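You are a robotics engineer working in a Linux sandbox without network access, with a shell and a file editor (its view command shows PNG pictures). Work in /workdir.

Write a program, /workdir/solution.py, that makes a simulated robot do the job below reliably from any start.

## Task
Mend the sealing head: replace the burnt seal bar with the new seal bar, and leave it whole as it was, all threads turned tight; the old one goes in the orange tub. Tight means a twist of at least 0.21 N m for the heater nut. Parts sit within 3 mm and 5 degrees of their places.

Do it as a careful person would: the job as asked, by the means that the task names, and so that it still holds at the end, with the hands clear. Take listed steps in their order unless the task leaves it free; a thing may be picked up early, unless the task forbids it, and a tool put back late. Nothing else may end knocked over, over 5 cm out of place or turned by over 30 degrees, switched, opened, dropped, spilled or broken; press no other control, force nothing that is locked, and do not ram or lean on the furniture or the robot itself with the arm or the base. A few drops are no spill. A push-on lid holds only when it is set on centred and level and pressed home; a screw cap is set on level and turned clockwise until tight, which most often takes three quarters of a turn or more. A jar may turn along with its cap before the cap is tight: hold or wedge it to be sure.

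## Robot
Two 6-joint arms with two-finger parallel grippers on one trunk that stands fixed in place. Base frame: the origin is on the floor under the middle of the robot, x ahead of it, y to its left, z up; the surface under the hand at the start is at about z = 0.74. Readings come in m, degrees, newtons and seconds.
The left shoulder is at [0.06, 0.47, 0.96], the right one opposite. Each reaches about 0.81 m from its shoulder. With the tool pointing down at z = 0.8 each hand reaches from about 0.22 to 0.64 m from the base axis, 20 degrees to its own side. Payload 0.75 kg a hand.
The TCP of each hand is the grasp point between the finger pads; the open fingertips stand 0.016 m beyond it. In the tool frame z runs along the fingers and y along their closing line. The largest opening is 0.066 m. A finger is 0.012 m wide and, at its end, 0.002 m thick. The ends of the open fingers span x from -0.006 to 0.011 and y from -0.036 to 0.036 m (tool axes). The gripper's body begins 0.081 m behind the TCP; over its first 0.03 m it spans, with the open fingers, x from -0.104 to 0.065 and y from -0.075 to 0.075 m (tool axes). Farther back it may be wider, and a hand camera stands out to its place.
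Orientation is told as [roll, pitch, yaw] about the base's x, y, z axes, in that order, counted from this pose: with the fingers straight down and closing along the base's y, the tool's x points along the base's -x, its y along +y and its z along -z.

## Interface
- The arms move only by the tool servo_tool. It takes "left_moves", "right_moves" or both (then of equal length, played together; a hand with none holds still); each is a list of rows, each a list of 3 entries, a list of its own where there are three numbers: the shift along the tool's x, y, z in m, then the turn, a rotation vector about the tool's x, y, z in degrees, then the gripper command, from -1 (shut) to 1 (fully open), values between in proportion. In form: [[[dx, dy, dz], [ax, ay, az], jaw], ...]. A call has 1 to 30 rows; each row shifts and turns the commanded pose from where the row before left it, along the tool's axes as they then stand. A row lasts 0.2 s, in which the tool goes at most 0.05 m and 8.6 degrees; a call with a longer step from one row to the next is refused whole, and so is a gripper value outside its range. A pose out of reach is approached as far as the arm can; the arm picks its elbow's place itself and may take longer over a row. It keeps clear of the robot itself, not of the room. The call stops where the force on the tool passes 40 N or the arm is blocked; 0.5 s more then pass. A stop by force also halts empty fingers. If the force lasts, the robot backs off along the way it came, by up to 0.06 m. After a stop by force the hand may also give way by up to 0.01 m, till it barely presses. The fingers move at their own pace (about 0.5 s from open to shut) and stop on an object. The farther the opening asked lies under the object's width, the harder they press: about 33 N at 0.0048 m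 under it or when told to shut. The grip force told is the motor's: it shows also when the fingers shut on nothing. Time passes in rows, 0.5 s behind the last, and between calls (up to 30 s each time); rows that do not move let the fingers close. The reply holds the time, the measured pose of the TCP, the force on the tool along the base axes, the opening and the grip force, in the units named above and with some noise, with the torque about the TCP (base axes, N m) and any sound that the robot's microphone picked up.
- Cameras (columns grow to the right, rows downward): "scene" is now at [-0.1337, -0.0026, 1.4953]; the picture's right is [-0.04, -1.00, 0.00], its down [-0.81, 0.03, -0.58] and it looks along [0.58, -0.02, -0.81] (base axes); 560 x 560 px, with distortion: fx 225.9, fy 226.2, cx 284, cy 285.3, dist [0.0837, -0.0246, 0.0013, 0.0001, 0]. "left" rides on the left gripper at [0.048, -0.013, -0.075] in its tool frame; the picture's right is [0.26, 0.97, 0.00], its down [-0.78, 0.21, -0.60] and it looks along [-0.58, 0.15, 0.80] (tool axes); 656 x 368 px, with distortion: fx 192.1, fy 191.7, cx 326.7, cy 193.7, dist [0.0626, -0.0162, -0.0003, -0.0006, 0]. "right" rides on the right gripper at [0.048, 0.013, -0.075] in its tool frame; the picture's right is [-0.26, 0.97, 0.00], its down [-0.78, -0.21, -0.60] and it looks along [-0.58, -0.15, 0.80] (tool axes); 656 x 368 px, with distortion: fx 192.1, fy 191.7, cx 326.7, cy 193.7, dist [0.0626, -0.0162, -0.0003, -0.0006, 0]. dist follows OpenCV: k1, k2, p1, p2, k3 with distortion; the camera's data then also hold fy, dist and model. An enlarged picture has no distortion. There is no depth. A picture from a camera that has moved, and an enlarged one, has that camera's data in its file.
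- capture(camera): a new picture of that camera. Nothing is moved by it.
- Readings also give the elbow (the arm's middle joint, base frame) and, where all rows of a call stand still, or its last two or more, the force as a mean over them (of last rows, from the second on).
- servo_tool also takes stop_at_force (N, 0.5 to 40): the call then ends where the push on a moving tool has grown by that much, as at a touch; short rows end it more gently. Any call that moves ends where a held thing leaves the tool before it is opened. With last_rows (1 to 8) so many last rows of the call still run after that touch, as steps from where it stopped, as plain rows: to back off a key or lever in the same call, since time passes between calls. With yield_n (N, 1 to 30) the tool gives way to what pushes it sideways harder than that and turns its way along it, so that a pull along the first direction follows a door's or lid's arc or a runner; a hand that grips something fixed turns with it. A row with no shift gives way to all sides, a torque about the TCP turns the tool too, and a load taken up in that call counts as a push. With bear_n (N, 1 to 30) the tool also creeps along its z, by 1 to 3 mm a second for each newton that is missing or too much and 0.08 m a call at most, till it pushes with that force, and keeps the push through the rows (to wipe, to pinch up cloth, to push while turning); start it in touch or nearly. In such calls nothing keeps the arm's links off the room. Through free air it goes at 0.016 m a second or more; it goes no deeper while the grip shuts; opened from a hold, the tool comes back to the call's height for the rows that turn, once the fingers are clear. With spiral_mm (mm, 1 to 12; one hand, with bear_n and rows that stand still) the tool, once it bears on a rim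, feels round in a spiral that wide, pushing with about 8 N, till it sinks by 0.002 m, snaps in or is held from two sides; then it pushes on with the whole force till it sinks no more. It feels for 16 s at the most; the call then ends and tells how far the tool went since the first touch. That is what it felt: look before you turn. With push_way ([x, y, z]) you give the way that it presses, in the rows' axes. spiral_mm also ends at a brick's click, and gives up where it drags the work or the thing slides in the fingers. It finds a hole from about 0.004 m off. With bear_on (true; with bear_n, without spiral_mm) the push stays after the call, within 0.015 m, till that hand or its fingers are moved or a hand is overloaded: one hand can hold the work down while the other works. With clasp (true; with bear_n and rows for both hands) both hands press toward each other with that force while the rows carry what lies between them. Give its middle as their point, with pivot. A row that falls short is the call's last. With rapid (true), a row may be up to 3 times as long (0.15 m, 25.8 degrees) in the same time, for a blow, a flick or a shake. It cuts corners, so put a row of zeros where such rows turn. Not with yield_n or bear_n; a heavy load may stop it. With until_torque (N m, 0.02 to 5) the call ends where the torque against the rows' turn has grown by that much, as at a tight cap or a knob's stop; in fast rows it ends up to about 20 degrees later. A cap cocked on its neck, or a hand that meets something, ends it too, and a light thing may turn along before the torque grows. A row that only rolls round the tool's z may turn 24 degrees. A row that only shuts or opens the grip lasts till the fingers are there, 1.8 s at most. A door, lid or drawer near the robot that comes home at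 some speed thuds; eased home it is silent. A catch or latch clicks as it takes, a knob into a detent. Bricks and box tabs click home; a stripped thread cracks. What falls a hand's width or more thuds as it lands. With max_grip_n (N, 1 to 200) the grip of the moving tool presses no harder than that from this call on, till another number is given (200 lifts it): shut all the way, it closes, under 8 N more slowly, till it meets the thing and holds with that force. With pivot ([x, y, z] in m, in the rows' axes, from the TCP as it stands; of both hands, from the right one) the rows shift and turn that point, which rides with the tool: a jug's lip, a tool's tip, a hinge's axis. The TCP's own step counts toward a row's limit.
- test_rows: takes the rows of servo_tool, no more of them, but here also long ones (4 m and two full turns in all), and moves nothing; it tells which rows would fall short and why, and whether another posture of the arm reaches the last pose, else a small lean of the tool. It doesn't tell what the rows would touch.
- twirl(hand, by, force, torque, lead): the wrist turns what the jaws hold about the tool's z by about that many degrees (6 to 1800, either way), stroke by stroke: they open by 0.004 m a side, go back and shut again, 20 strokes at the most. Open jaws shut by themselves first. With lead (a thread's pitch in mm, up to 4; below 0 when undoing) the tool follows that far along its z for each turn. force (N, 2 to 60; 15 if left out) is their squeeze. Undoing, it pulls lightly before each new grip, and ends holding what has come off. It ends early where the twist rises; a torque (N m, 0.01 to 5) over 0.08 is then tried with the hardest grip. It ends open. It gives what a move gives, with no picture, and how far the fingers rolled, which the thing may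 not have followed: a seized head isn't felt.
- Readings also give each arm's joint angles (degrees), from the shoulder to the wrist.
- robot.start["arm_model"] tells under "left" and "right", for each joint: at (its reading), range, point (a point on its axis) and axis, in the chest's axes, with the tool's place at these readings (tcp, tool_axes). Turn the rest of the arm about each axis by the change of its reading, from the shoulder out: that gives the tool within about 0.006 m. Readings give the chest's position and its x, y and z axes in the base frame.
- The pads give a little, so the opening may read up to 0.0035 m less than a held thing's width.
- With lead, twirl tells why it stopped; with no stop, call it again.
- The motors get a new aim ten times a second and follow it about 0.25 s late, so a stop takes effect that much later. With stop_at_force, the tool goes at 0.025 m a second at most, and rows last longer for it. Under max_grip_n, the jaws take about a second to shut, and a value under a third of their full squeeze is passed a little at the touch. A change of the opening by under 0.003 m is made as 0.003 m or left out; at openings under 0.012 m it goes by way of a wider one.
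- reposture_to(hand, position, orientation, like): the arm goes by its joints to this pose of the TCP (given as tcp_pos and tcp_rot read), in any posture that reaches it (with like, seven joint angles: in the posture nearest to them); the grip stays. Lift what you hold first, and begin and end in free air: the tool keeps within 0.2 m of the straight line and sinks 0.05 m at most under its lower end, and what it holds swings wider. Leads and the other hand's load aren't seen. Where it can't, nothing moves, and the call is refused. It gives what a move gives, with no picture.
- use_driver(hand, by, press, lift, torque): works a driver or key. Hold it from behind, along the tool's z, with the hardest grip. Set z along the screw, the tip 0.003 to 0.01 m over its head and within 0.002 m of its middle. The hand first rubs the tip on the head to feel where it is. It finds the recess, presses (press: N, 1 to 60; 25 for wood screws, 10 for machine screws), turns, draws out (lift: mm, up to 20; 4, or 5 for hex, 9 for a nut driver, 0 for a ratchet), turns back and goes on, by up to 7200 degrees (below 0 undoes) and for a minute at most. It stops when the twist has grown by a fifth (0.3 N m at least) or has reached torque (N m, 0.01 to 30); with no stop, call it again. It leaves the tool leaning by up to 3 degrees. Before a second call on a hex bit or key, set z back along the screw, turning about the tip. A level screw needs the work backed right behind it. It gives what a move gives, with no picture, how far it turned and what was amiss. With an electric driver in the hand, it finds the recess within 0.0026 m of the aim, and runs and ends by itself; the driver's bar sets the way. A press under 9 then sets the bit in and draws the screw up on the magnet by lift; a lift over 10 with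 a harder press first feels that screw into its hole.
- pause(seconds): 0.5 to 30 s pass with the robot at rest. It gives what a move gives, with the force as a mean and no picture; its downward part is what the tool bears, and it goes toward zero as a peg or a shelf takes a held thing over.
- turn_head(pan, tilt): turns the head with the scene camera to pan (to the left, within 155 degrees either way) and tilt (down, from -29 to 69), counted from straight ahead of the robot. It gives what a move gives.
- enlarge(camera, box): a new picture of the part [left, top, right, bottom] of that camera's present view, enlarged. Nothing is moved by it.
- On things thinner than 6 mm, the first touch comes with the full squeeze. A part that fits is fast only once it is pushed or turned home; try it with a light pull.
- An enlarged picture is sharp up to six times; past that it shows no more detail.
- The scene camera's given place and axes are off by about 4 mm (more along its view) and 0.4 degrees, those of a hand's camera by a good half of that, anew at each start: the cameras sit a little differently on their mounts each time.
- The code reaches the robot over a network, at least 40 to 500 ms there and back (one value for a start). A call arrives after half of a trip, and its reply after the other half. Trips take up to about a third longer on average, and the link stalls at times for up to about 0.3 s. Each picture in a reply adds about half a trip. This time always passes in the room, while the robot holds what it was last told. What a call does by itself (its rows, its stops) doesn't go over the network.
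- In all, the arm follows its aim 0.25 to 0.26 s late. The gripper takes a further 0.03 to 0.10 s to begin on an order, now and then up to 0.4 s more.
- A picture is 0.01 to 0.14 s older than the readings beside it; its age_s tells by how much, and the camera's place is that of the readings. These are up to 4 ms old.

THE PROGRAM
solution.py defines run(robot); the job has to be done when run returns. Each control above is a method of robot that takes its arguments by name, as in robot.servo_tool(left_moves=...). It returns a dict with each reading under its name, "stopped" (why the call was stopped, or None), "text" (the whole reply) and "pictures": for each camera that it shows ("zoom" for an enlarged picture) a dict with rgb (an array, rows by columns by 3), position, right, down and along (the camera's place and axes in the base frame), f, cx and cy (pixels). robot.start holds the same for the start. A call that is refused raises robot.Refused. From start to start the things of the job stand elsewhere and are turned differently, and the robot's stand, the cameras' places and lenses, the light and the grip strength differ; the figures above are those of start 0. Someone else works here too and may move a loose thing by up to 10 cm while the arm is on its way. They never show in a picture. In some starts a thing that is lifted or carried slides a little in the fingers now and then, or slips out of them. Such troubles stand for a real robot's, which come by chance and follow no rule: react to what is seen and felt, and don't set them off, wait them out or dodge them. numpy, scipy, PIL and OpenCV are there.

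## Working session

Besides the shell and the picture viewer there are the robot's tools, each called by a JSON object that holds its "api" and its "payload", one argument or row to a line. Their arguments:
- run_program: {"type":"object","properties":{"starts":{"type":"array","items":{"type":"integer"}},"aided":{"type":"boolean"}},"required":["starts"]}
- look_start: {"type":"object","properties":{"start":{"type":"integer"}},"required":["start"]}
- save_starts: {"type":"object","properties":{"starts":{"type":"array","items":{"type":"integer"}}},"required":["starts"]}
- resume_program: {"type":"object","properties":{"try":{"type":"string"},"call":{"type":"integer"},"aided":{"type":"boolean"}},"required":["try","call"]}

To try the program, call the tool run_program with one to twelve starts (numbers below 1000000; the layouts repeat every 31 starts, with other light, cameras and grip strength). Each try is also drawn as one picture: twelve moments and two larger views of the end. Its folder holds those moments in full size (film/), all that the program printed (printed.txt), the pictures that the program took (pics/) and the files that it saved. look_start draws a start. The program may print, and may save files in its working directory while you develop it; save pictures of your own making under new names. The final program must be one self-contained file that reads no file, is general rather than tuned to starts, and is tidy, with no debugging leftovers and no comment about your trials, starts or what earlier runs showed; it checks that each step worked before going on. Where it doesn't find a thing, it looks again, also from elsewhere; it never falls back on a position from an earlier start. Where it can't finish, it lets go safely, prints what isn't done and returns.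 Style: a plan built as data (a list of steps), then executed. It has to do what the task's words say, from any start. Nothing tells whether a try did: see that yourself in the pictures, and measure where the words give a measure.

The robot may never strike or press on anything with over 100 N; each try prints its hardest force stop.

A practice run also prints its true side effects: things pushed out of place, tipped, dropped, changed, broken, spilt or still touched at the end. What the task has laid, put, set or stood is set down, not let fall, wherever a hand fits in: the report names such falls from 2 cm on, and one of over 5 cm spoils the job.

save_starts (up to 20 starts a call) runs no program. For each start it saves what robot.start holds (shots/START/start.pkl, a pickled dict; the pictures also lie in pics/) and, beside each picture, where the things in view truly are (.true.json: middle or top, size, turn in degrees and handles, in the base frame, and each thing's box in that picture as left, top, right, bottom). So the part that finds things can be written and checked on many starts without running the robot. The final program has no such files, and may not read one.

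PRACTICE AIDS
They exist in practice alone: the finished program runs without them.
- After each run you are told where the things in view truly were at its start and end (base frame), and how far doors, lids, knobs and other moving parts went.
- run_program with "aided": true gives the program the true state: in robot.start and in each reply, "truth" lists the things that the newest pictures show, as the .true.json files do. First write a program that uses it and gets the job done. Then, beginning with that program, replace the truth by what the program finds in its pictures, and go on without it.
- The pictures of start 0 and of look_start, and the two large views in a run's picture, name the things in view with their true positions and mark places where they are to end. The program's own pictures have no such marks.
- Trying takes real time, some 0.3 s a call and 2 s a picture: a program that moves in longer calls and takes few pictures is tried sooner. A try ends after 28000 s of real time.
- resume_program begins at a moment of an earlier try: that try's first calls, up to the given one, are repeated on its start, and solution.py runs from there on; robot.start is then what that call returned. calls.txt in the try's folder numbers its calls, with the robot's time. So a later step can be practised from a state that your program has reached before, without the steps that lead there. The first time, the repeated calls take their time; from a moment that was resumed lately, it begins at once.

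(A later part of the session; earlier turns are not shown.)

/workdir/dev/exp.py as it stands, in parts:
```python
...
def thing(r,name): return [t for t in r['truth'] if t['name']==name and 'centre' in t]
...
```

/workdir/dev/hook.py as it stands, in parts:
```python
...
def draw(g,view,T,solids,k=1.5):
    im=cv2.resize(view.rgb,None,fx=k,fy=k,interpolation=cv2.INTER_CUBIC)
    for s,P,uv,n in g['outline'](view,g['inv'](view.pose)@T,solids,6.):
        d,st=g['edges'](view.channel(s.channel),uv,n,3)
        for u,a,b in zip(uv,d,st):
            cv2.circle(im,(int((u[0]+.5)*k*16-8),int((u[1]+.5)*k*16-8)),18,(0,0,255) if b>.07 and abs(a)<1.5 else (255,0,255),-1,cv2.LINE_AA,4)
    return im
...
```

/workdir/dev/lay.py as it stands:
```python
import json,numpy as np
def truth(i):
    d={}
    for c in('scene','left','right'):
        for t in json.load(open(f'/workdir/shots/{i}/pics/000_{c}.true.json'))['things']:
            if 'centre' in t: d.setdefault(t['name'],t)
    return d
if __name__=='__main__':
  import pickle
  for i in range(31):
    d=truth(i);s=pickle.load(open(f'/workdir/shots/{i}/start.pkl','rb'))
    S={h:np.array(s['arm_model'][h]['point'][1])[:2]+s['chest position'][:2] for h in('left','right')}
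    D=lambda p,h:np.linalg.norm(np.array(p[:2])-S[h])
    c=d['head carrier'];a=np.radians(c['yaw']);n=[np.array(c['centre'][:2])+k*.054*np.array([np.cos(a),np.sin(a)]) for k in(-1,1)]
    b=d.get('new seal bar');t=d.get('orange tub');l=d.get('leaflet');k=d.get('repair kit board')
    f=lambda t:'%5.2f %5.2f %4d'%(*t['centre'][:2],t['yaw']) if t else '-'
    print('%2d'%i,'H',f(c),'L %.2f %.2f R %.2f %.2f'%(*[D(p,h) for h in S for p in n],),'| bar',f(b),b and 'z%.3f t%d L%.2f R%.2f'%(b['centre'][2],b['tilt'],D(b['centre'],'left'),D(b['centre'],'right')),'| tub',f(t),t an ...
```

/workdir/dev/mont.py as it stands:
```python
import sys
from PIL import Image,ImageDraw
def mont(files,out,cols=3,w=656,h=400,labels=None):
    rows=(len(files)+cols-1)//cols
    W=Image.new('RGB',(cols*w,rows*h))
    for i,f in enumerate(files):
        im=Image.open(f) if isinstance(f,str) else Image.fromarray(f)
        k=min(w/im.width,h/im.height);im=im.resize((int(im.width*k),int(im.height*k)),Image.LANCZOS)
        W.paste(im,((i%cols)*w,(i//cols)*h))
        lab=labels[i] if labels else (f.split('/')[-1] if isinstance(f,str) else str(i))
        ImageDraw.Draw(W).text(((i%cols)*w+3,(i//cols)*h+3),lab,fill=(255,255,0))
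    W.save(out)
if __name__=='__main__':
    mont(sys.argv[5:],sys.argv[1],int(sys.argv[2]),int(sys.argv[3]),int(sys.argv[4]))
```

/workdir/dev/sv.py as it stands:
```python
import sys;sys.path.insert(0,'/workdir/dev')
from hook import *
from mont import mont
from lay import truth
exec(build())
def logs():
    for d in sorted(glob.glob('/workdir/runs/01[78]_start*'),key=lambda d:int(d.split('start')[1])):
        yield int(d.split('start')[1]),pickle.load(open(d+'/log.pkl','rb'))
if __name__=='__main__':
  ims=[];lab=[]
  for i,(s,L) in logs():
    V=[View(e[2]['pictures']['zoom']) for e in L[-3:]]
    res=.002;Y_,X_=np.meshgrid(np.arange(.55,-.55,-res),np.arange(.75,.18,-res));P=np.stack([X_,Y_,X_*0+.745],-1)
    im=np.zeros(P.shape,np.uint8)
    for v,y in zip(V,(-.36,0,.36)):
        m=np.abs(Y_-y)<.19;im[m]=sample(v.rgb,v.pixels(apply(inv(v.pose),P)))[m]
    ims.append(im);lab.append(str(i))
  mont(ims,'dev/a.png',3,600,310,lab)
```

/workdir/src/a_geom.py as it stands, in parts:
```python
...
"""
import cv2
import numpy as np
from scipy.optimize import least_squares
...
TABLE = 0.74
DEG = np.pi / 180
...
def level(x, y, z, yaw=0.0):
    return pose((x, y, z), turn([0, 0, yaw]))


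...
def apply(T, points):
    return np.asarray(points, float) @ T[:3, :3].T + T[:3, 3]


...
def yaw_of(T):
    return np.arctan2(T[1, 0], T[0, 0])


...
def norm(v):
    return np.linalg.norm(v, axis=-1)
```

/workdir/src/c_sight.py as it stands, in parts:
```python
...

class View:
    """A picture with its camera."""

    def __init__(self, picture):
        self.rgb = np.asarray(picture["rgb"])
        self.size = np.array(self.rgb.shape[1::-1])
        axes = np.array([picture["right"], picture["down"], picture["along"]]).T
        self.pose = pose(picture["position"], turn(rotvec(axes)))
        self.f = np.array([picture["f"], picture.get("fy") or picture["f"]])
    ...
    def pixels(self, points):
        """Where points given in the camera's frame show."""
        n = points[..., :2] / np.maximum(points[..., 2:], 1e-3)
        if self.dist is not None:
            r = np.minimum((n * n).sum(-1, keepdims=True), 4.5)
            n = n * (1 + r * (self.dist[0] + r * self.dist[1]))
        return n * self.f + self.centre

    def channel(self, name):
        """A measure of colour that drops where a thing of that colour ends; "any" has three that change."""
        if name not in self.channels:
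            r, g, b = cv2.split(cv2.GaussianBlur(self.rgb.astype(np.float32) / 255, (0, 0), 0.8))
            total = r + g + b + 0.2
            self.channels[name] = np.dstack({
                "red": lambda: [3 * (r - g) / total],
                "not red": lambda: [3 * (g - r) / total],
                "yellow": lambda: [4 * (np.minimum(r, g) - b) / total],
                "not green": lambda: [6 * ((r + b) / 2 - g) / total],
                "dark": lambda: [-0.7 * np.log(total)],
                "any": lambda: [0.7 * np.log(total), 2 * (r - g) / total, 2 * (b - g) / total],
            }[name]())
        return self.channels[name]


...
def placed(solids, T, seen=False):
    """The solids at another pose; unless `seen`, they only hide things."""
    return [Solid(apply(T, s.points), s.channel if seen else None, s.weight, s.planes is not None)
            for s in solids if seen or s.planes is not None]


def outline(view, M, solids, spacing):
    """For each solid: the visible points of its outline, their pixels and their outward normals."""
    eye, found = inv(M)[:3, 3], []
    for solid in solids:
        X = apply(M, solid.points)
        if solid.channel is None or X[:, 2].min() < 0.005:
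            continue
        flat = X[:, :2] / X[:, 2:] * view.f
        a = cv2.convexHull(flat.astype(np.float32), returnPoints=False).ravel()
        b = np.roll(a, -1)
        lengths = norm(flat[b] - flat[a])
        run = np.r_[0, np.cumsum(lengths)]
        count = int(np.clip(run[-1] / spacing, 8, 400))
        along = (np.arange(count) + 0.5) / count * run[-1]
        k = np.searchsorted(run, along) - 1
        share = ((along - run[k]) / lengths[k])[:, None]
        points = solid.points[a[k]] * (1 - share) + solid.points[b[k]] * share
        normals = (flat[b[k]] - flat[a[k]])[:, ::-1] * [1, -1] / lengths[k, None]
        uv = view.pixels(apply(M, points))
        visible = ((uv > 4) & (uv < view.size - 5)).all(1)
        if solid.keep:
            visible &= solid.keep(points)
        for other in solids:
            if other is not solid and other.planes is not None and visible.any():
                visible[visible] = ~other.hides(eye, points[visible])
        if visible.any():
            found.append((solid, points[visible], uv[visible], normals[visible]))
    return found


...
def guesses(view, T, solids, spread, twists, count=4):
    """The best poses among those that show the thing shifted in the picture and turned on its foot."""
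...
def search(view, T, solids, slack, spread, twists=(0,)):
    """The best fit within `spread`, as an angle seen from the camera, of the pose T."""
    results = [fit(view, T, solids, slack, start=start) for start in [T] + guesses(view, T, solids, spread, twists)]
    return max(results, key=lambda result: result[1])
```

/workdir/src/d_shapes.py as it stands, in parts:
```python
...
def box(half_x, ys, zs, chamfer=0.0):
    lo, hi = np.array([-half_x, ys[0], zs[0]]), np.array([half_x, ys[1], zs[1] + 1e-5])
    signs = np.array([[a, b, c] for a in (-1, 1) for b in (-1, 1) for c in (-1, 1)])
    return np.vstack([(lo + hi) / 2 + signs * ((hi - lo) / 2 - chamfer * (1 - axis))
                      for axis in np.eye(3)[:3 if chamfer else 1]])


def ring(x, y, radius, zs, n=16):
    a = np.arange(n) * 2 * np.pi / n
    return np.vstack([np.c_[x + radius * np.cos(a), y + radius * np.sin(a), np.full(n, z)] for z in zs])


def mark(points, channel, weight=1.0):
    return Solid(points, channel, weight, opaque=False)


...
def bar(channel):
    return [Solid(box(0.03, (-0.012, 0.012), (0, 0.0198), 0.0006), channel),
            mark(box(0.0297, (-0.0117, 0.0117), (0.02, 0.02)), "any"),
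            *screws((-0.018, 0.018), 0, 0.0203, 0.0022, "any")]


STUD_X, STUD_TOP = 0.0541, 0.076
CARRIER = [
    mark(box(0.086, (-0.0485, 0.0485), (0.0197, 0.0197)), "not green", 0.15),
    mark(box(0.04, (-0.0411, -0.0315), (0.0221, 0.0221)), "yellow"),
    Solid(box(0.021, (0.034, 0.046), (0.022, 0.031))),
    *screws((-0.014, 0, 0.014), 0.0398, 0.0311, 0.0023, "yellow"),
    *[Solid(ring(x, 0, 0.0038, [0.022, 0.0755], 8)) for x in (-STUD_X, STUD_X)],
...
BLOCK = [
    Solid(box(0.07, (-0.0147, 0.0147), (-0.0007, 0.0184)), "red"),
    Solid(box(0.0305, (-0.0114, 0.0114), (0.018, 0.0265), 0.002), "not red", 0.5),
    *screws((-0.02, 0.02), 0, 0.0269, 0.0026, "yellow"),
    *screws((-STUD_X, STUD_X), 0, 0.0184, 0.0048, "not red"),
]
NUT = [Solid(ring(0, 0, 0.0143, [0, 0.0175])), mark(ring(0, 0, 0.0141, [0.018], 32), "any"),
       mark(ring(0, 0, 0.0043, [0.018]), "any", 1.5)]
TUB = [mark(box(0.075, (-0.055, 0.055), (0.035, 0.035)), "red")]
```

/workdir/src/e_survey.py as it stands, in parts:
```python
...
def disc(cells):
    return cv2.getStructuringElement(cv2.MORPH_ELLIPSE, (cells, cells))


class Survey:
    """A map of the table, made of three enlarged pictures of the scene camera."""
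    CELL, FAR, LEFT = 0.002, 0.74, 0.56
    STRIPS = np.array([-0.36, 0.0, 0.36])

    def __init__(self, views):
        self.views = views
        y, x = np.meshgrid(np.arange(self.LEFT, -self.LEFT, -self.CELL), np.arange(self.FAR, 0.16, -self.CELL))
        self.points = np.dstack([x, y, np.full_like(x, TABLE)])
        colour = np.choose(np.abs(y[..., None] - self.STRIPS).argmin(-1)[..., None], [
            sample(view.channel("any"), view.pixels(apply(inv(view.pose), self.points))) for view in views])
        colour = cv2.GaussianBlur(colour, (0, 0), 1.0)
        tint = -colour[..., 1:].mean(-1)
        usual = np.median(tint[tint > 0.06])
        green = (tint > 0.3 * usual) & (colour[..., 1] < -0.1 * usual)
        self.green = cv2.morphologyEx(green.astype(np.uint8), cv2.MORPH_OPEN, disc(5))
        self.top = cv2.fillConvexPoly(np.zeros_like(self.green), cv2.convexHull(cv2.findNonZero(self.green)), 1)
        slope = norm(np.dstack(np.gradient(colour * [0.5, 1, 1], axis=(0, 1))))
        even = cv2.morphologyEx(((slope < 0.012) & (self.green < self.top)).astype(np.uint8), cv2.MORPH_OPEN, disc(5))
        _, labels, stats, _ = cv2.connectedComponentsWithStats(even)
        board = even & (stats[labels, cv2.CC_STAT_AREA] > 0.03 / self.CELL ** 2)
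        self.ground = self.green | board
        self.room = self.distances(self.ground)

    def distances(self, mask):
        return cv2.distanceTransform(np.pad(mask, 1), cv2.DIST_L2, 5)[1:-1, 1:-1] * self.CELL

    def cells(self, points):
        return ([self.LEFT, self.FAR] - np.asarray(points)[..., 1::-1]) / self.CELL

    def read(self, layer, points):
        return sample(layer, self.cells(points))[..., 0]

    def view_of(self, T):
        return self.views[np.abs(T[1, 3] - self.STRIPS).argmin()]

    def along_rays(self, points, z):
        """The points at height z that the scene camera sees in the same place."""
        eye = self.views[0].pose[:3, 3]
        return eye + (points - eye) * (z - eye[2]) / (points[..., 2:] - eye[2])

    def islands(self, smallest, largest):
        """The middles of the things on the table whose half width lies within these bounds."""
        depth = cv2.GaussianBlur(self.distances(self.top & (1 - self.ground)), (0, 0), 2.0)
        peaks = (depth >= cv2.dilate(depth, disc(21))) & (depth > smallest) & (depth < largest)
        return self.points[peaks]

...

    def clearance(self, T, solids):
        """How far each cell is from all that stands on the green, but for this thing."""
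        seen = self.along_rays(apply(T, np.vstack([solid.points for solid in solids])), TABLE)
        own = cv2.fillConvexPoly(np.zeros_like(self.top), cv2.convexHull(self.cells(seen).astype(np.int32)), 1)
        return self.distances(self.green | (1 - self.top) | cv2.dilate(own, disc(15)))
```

View /workdir/dev/a.png

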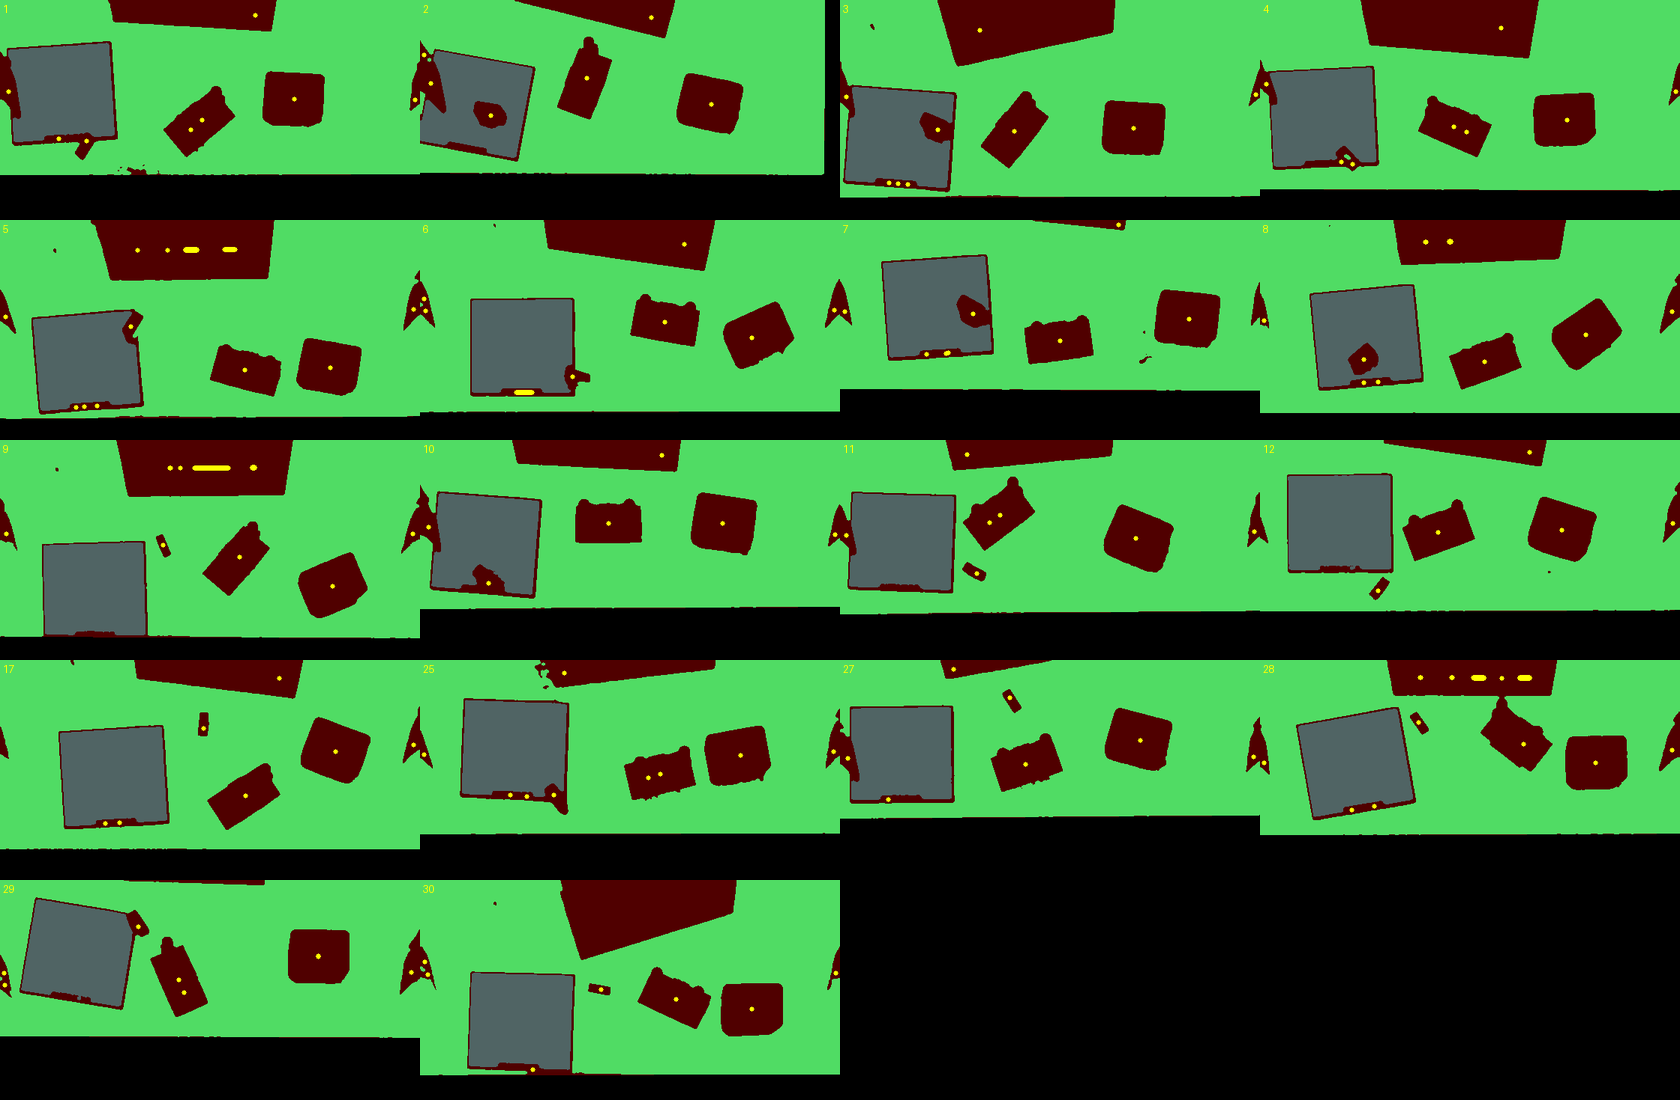

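```bash
cd /workdir; python3 - <<'E'
p='src/e_survey.py';s=open(p).read()
a=s.index('    def islands');b=s.index('    def clearance')
s=s[:a]+'''    def blurred(self, mask, width):
        return cv2.GaussianBlur(mask.astype(np.float32), (0, 0), width / self.CELL)

    def find(self, thing, solids, taken=()):
        """The pose of a thing, or None: its outline is tried on the patches of its colour."""
        patches = self.blurred(thing.colour(*cv2.split(self.colour)) & (self.ground < self.top), thing.patch)
        if thing.alone:
            patches[self.blurred(self.ground, 0.03) < 0.4] = 0
        height = max(solid.points[:, 2].max() for solid in solids)
        places = self.along_rays(self.points, TABLE + height / 2)
        for T in taken:
            patches[norm(places[..., :2] - T[:2, 3]) < 0.025] = 0
        best, rating = None, thing.rating
        for _ in range(6):
            peak = np.unravel_index(patches.argmax(), patches.shape)
            if patches[peak] < 0.12:
                break
            T = level(*places[peak][:2], TABLE)
            view = self.view_of(T)
            for start in guesses(view, T, solids, 0.015 + 0.6 * thing.length, thing.twists()):
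                found, score = fit(view, start, solids, [0.01, 0.01, 0.001, 0.01, 0.01, 0.3], (6, 3, 3))
                if score + patches[peak] / 2 > rating:
                    best, rating = level(*found[:2, 3], TABLE, yaw_of(found)), score + patches[peak] / 2
            patches[norm(places - places[peak]) < 0.02 + thing.length] = 0
        self.rating = rating
        return best

'''+s[b:]
s=s.replace("        colour = cv2.GaussianBlur(colour, (0, 0), 1.0)\n","        self.colour = colour = cv2.GaussianBlur(colour, (0, 0), 1.0)\n")
open(p,'w').write(s)
p='src/d_shapes.py';s=open(p).read()
s=s.rstrip('\n')+'''


def gold(light, red, blue):
    return (blue < -0.08) & (red > -0.06) & (red < -0.7 * blue)


def orange(light, red, blue):
    return (red > 0.1) & (blue < -0.4 * red) & (red > -0.6 * blue) & (light > 0.1)


def scarlet(light, red, blue):
    return (red > 0.35) & (blue > -0.4 * red)


def brown(light, red, blue):
    return (light < 0.1) & (red > 0.03) & (blue < 0)


def steel(light, red, blue):
    return (light > 0.2) & (np.hypot(red, blue) < 0.15)


def painted(light, red, blue):
    return scarlet(light, red, blue) | gold(light, red, blue) & (blue < -0.3)


@dataclass(eq=False)
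class Thing:
    """Something on the table, and what is known of it."""
    name: str
    solids: list
    colour: object                # tells its colour in the map
    length: float                 # half its length
    patch: float                  # half the width of its coloured patch
    repeats: int                  # how often its shape repeats in a full turn
    rating: float = 0.6           # the least rating at which it counts as found
    alone: bool = True            # small, so that free ground shows around it
    width: float = 0.0            # between the fingers
    grip: float = 0.0             # height of the grasp point over its underside
    seat: tuple = (0, 0, 0)       # its place in the head
    entry: float = 0.0            # the height over its seat at which it first meets the head
    fitted: bool = False          # in the head, as against lying at `pose`
    pose: np.ndarray = None

    def twists(self):
        return np.arange(0, 360 / self.repeats, 10) * DEG


def make_things():
    nut = dict(solids=NUT, colour=steel, length=0.0145, patch=0.008, repeats=36, rating=0.9,
               width=0.0284, grip=0.022, entry=0.016, fitted=True)
    seal = dict(length=0.03, patch=0.008, repeats=2, width=0.0234, grip=0.024, seat=(0, 0, 0.022), entry=0.007)
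    return {thing.name: thing for thing in (
        Thing("head", CARRIER, painted, 0.085, 0.012, 1, 0.5, alone=False),
        Thing("tub", TUB, orange, 0.075, 0.03, 2, alone=False),
        Thing("heater block", BLOCK, scarlet, 0.07, 0.008, 2, width=0.0294, grip=0.021, seat=(0, 0, 0.042),
              entry=0.034, fitted=True),
        Thing("burnt bar", bar("dark"), brown, fitted=True, **seal),
        Thing("new bar", bar("yellow"), gold, **seal),
        Thing("left nut", seat=(-STUD_X, 0, 0.06), **nut),
        Thing("right nut", seat=(STUD_X, 0, 0.06), **nut))}


'''
open(p,'w').write(s)
p='src/a_geom.py';s=open(p).read()
s=s.replace('import cv2\n','from dataclasses import dataclass\n\nimport cv2\n')
open(p,'w').write(s)
E
cat > dev/sv2.py <<'E'
from sv import *
for i,(s,L) in logs():
    t0=time.time();S=Survey([View(e[2]['pictures']['zoom']) for e in L[-3:]]);T=truth(i);th=make_things()
    head=CARRIER+placed(BLOCK,level(0,0,.042),True)+[s for k in(-1,1) for s in placed(NUT,level(k*STUD_X,0,.06))]
    out=[]
    for n,k in(('head carrier','head'),('orange tub','tub'),('new seal bar','new bar'),('','left nut'),('','burnt bar'),('','heater block')):
        t=th[k];t.rating=0;P=S.find(t,head if k=='head' else t.solids);per=360/t.repeats
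        if n in T and P is not None: out.append('%.2f %s %4.0f'%(S.rating,((P[:2,3]-T[n]['centre'][:2])*1000).round(0),(yaw_of(P)/DEG-T[n]['yaw']+per/2)%per-per/2))
        else: out.append('%.2f'%S.rating)
    print(i,' | '.join(out),'%.1fs'%(time.time()-t0))
E
cd dev; python3 sv2.py
```

```text
1 1.10 [ 6. -2.]   -0 | 0.88 [ 1. -6.]   -0 | 0.87 [-0. -1.]   -6 | 1.08 | 0.78 | 0.60 6.4s
2 0.93 [13. -9.]    0 | 0.81 [ 2. -7.]    0 | 1.12 [  5. -11.]   -1 | 0.88 | 0.83 | 0.57 5.7s
3 0.93 [-9.  3.]   -0 | 0.83 [-2. -1.]    2 | 1.23 [ 3. 10.]   -0 | 0.97 | 0.82 | 0.54 6.4s
4 1.04 [6. 1.]    0 | 0.75 [20. -7.]   -0 | 0.94 [12.  7.]    1 | 0.86 | 0.71 | 0.49 6.3s
5 1.02 [-8.  0.]   -0 | 0.88 [-1. -8.]    1 | 1.10 [-6. -0.]    0 | 0.95 | 0.76 | 0.45 6.0s
6 1.03 [ 3. -3.]    0 | 0.83 [-6. -0.]    0 | 1.21 [ 5. -3.]   -7 | 0.88 | 0.60 | 0.52 6.2s
7 1.05 [ 8. -3.]    0 | 0.82 [14. -7.]   -3 | 1.10 [22.  1.]   -2 | 0.94 | 0.76 | 0.58 5.7s
8 1.14 [4. 5.]    0 | 0.87 [-2.  5.]   -0 | 1.26 [ 4. 10.]   -0 | 0.89 | 0.75 | 0.56 6.1s
9 0.97 [ 7. -2.]   -0 | 0.64 [-17.  28.]   -0 | 1.10 [-7. -2.]   -1 | 0.87 | 0.74 | 0.53 6.5s
10 1.10 [14. -2.]    0 | 0.86 [21. -9.]    0 | 1.13 [19.  2.]    0 | 0.81 | 0.91 | 0.62 5.7s
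11 0.94 [-3.  1.]    0 | 0.71 [17. -4.]    0 | 0.81 [3. 2.]    0 | 0.90 | 0.80 | 0.61 5.0s
12 0.96 [4. 8.]    0 | 0.62 [20.  6.]   -0 | 0.83 [ 107. -435.]  -70 | 0.95 | 0.78 | 0.51 5.6s
17 0.82 [21. -2.]    0 | 0.76 [17. -7.]    0 | 1.18 [12.  1.]    0 | 0.91 | 0.80 | 0.46 5.8s
25 1.01 [6. 3.]    1 | 0.82 [-2.  9.]    1 | 0.66 [-4.  5.]    0 | 0.91 | 0.84 | 0.67 6.5s
27 1.14 [ 3. -2.]    0 | 0.85 [-13.   4.]    0 | 1.05 [-3. -2.]    1 | 0.87 | 0.95 | 0.52 6.0s
28 0.93 [-8.  7.]    0 | 0.97 [0. 7.]   -0 | 1.02 [-1.  5.]   -0 | 0.98 | 0.79 | 0.63 6.4s
29 0.60 [18.  6.]   -2 | 0.88 [-24.  11.]   -0 | 1.01 [-3.  2.]   -4 | 0.89 | 0.82 | 0.62 5.5s
30 0.98 [-1. -5.]   -1 | 0.81 [ 19. -18.]    0 | 1.14 [ 5. -5.]    0 | 0.95 | 0.78 | 0.53 7.6s
```

```bash
cd /workdir; cat > dev/sv3.py <<'E'
from sv import *
D=[(Survey([View(e[2]['pictures']['zoom']) for e in L[-3:]]),truth(i)) for i,(s,L) in logs()]
def tub(hx,hy,r,z=.035): return [mark(np.vstack([ring(a*(hx-r),b*(hy-r),r,[z]) for a in(-1,1) for b in(-1,1)]),'red')]
for hx in(.075,.077,.079,.081):
  row=[]
  for hy in(.055,.057,.059,.061):
    sc=[]
    for S,T in D[::2]:
        t=T['orange tub'];P=level(*t['centre'][:2],TABLE,t['yaw']*DEG)
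        sc.append(search(S.view_of(P),P,tub(hx,hy,.012),[.01,.01,.001,.01,.01,.3],.02)[1])
    row.append(np.mean(sc))
  print(hx,np.array(row))
print(D[0][1]['orange tub'])
E
cd dev; python3 sv3.py
```

```text
0.075 [0.6  0.52 0.47 0.46]
0.077 [0.58 0.51 0.44 0.44]
0.079 [0.54 0.47 0.42 0.42]
0.081 [0.5  0.45 0.4  0.4 ]
{'name': 'orange tub', 'centre': [0.463, -0.211, 0.757], 'size': [0.15, 0.11, 0.035], 'yaw': -94.0, 'tilt': 0, 'foot_top_z': [0.74, 0.775], 'box': [348, 269, 396, 303]}
```

```bash
cd /workdir/dev; sed -i 's/for hx in(.*/for hx in(.071,.073,.075):/; s/for hy in(.*/for hy in(.051,.052,.053,.054,.055):/' sv3.py; cat >> sv3.py <<'E'
ims=[]
for S,T in D[:12:2]:
    t=T['orange tub'];P=level(*t['centre'][:2],TABLE,t['yaw']*DEG);v=S.view_of(P);m=tub(.075,.055,.012)
    P=search(v,P,m,[.01,.01,.001,.01,.01,.3],.02)[0];u=(v.pixels(apply(inv(v.pose),P[:3,3]))*2).astype(int)
    ims.append(draw(globals(),v,P,m,2)[max(0,u[1]-170):u[1]+130,max(0,u[0]-220):u[0]+220])
mont(ims,'/workdir/dev/a.png',3,440,300)
E
python3 sv3.py
```

```text
0.071 [0.49 0.51 0.49 0.53 0.61]
0.073 [0.53 0.54 0.54 0.54 0.62]
0.075 [0.5  0.53 0.49 0.53 0.6 ]
{'name': 'orange tub', 'centre': [0.463, -0.211, 0.757], 'size': [0.15, 0.11, 0.035], 'yaw': -94.0, 'tilt': 0, 'foot_top_z': [0.74, 0.775], 'box': [348, 269, 396, 303]}
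```

View /workdir/dev/a.png

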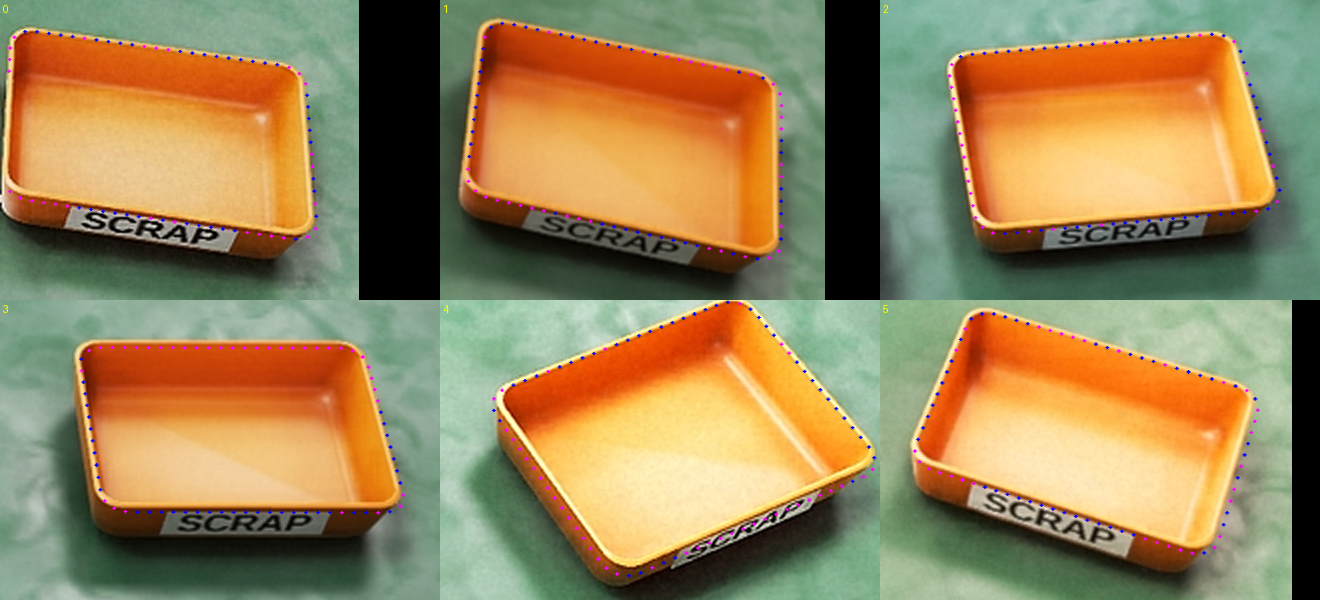

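```bash
cd /workdir; python3 - <<'E'
p='src/d_shapes.py';s=open(p).read()
s=s.replace('''TUB = [mark(box(0.075, (-0.055, 0.055), (0.035, 0.035)), "red")]''','''TUB = [mark(np.vstack([ring(x, y, 0.01, [0.001, 0.035]) for x in (-0.065, 0.065) for y in (-0.045, 0.045)]), "warm")]''')
open(p,'w').write(s)
p='src/c_sight.py';s=open(p).read()
s=s.replace('''                "not green":''','''                "warm": lambda: [2 * (r - b) / total],
                "not green":''')
open(p,'w').write(s)
p='src/e_survey.py';s=open(p).read()
a=s.index('    def find');
s=s[:a]+'''    def cover(self, points):
        """The cells that a thing with these corners hides, with a margin."""
        hull = cv2.convexHull(self.cells(self.along_rays(points, TABLE)).astype(np.int32))
        return cv2.dilate(cv2.fillConvexPoly(np.zeros_like(self.top), hull, 1), disc(13)) > 0

    def find(self, thing, solids, others=()):
        """The pose of a thing, or None: its outline is tried on the patches of its colour."""
        mask = thing.colour(*cv2.split(self.colour)) & (self.ground < self.top)
        for corners in others:
            mask &= ~self.cover(corners)
        patches = self.blurred(mask, thing.patch)
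        if thing.alone:
            patches[self.blurred(self.ground, 0.03) < 0.3] = 0
        places = self.along_rays(self.points, TABLE + corners_of(solids)[:, 2].max() / 2)
        slack, best, rating = [0.01, 0.01, 0.001, 0.01, 0.01, 0.3], None, thing.rating
        for _ in range(6):
            peak = np.unravel_index(patches.argmax(), patches.shape)
            if patches[peak] < 0.12:
                break
            T = level(*places[peak][:2], TABLE)
            view = self.view_of(T)
            rough = guesses(view, T, solids, 0.015 + 0.6 * thing.length, thing.twists())[0]
            x, y, _ = self.along_rays(rough[:3, 3], TABLE)
            T, score = search(view, level(x, y, TABLE, yaw_of(rough)), solids, slack, 0.012, SMALL_TWISTS)
            if score + patches[peak] / 2 > rating:
                best, rating = level(*T[:2, 3], TABLE, yaw_of(T)), score + patches[peak] / 2
            patches[norm(places - places[peak]) < 0.02 + thing.length] = 0
        self.rating = rating
        return best

    def clearance(self, corners):
        """How far each cell is from all that stands on the green, but for the thing with these corners."""
        return self.distances(self.green | (1 - self.top) | self.cover(corners))


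'''
open(p,'w').write(s)
p='src/c_sight.py';s=open(p).read()
s=s.replace('''def outline(view''','''def corners_of(solids):
    return np.vstack([solid.points for solid in solids])


def outline(view''')
s=s.replace('''class View:''','''SMALL_TWISTS = np.array([0, -4, 4]) * DEG


class View:''')
open(p,'w').write(s)
E
python3 - <<'E'
p='/workdir/dev/sv2.py';s=open(p).read()
s=s.replace("    out=[]\n","    out=[];oth=[]\n").replace("P=S.find(t,head if k=='head' else t.solids);","sol=head if k=='head' else t.solids;P=S.find(t,sol,oth if t.alone else ());oth+=[apply(P,corners_of(sol))] if n else [];")
open(p,'w').write(s)
E
cd dev; python3 sv2.py
```

```text
1 1.03 [-3. -2.]   -0 | 0.91 [-6. -2.]    1 | 0.86 [-6. -6.]    1 | 1.41 | 0.70 | 0.00 5.5s
2 0.95 [ -3. -11.]    0 | 0.75 [-7. -7.]   -0 | 1.11 [  4. -11.]   -1 | 0.98 | 0.90 | 0.00 5.6s
3 1.05 [-3.  4.]    0 | 0.92 [-4. -1.]   -0 | 1.26 [ 2. 10.]   -0 | 0.91 | 0.55 | 0.00 5.1s
4 1.07 [9. 1.]    0 | 0.70 [ 8. -6.]   -0 | 1.09 [14.  8.]    1 | 0.97 | 0.44 | 0.00 5.1s
5 1.04 [-8.  0.]   -1 | 0.72 [-10.   0.]    1 | 1.18 [-6. -0.]    1 | 0.97 | 0.00 | 0.00 4.7s
6 1.07 [ 3. -3.]   -0 | 0.75 [  4. -11.]    0 | 1.18 [ 5. -3.]   -7 | 1.23 | 0.55 | 0.00 4.4s
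7 1.04 [12. -4.]   -0 | 0.83 [ 10. -12.]   -0 | 1.14 [22.  1.]   -2 | 0.99 | 0.76 | 0.00 3.9s
8 1.05 [-2.  6.]    0 | 0.75 [-6.  7.]   -0 | 1.25 [ 4. 10.]   -0 | 1.00 | 0.55 | 0.00 4.3s
9 0.90 [-8. -0.]    0 | 0.65 [-13.   4.]   -0 | 1.14 [-10.  -3.]   -1 | 1.01 | 0.38 | 0.00 5.3s
10 1.17 [16. -2.]    0 | 0.90 [17. -7.]    0 | 1.20 [18.  2.]    0 | 1.07 | 1.02 | 0.00 6.4s
11 0.98 [1. 3.]    0 | 0.82 [2. 1.]    1 | 0.84 [-1.  1.]    0 | 0.88 | 0.80 | 0.00 5.6s
12 1.13 [9. 9.]    0 | 0.84 [6. 7.]   -0 | 0.61 [6. 9.]    1 | 1.10 | 0.73 | 0.00 4.9s
17 1.04 [10. -0.]    0 | 0.95 [ 9. -3.]    0 | 1.18 [11.  1.]    1 | 0.97 | 0.69 | 0.00 4.8s
25 1.08 [1. 3.]    0 | 0.81 [-0.  2.]    0 | 0.68 [-7.  1.]   -1 | 0.99 | 0.72 | 0.00 4.9s
27 1.08 [-6. -2.]    0 | 0.82 [-7. -3.]    1 | 1.10 [-9. -3.]    0 | 0.86 | 0.99 | 0.00 5.0s
28 1.07 [-2.  5.]   -0 | 0.85 [-5. -1.]    1 | 1.10 [-5.  4.]    0 | 0.99 | 0.64 | 0.00 4.6s
29 0.80 [-6.  2.]   -0 | 0.78 [-12.   1.]   -0 | 1.02 [0. 3.]   -4 | 0.91 | 0.76 | 0.00 4.5s
30 1.07 [ 4. -6.]    0 | 0.68 [  2. -14.]    0 | 1.14 [ 3. -6.]    0 | 0.93 | 0.39 | 0.00 4.9s
```

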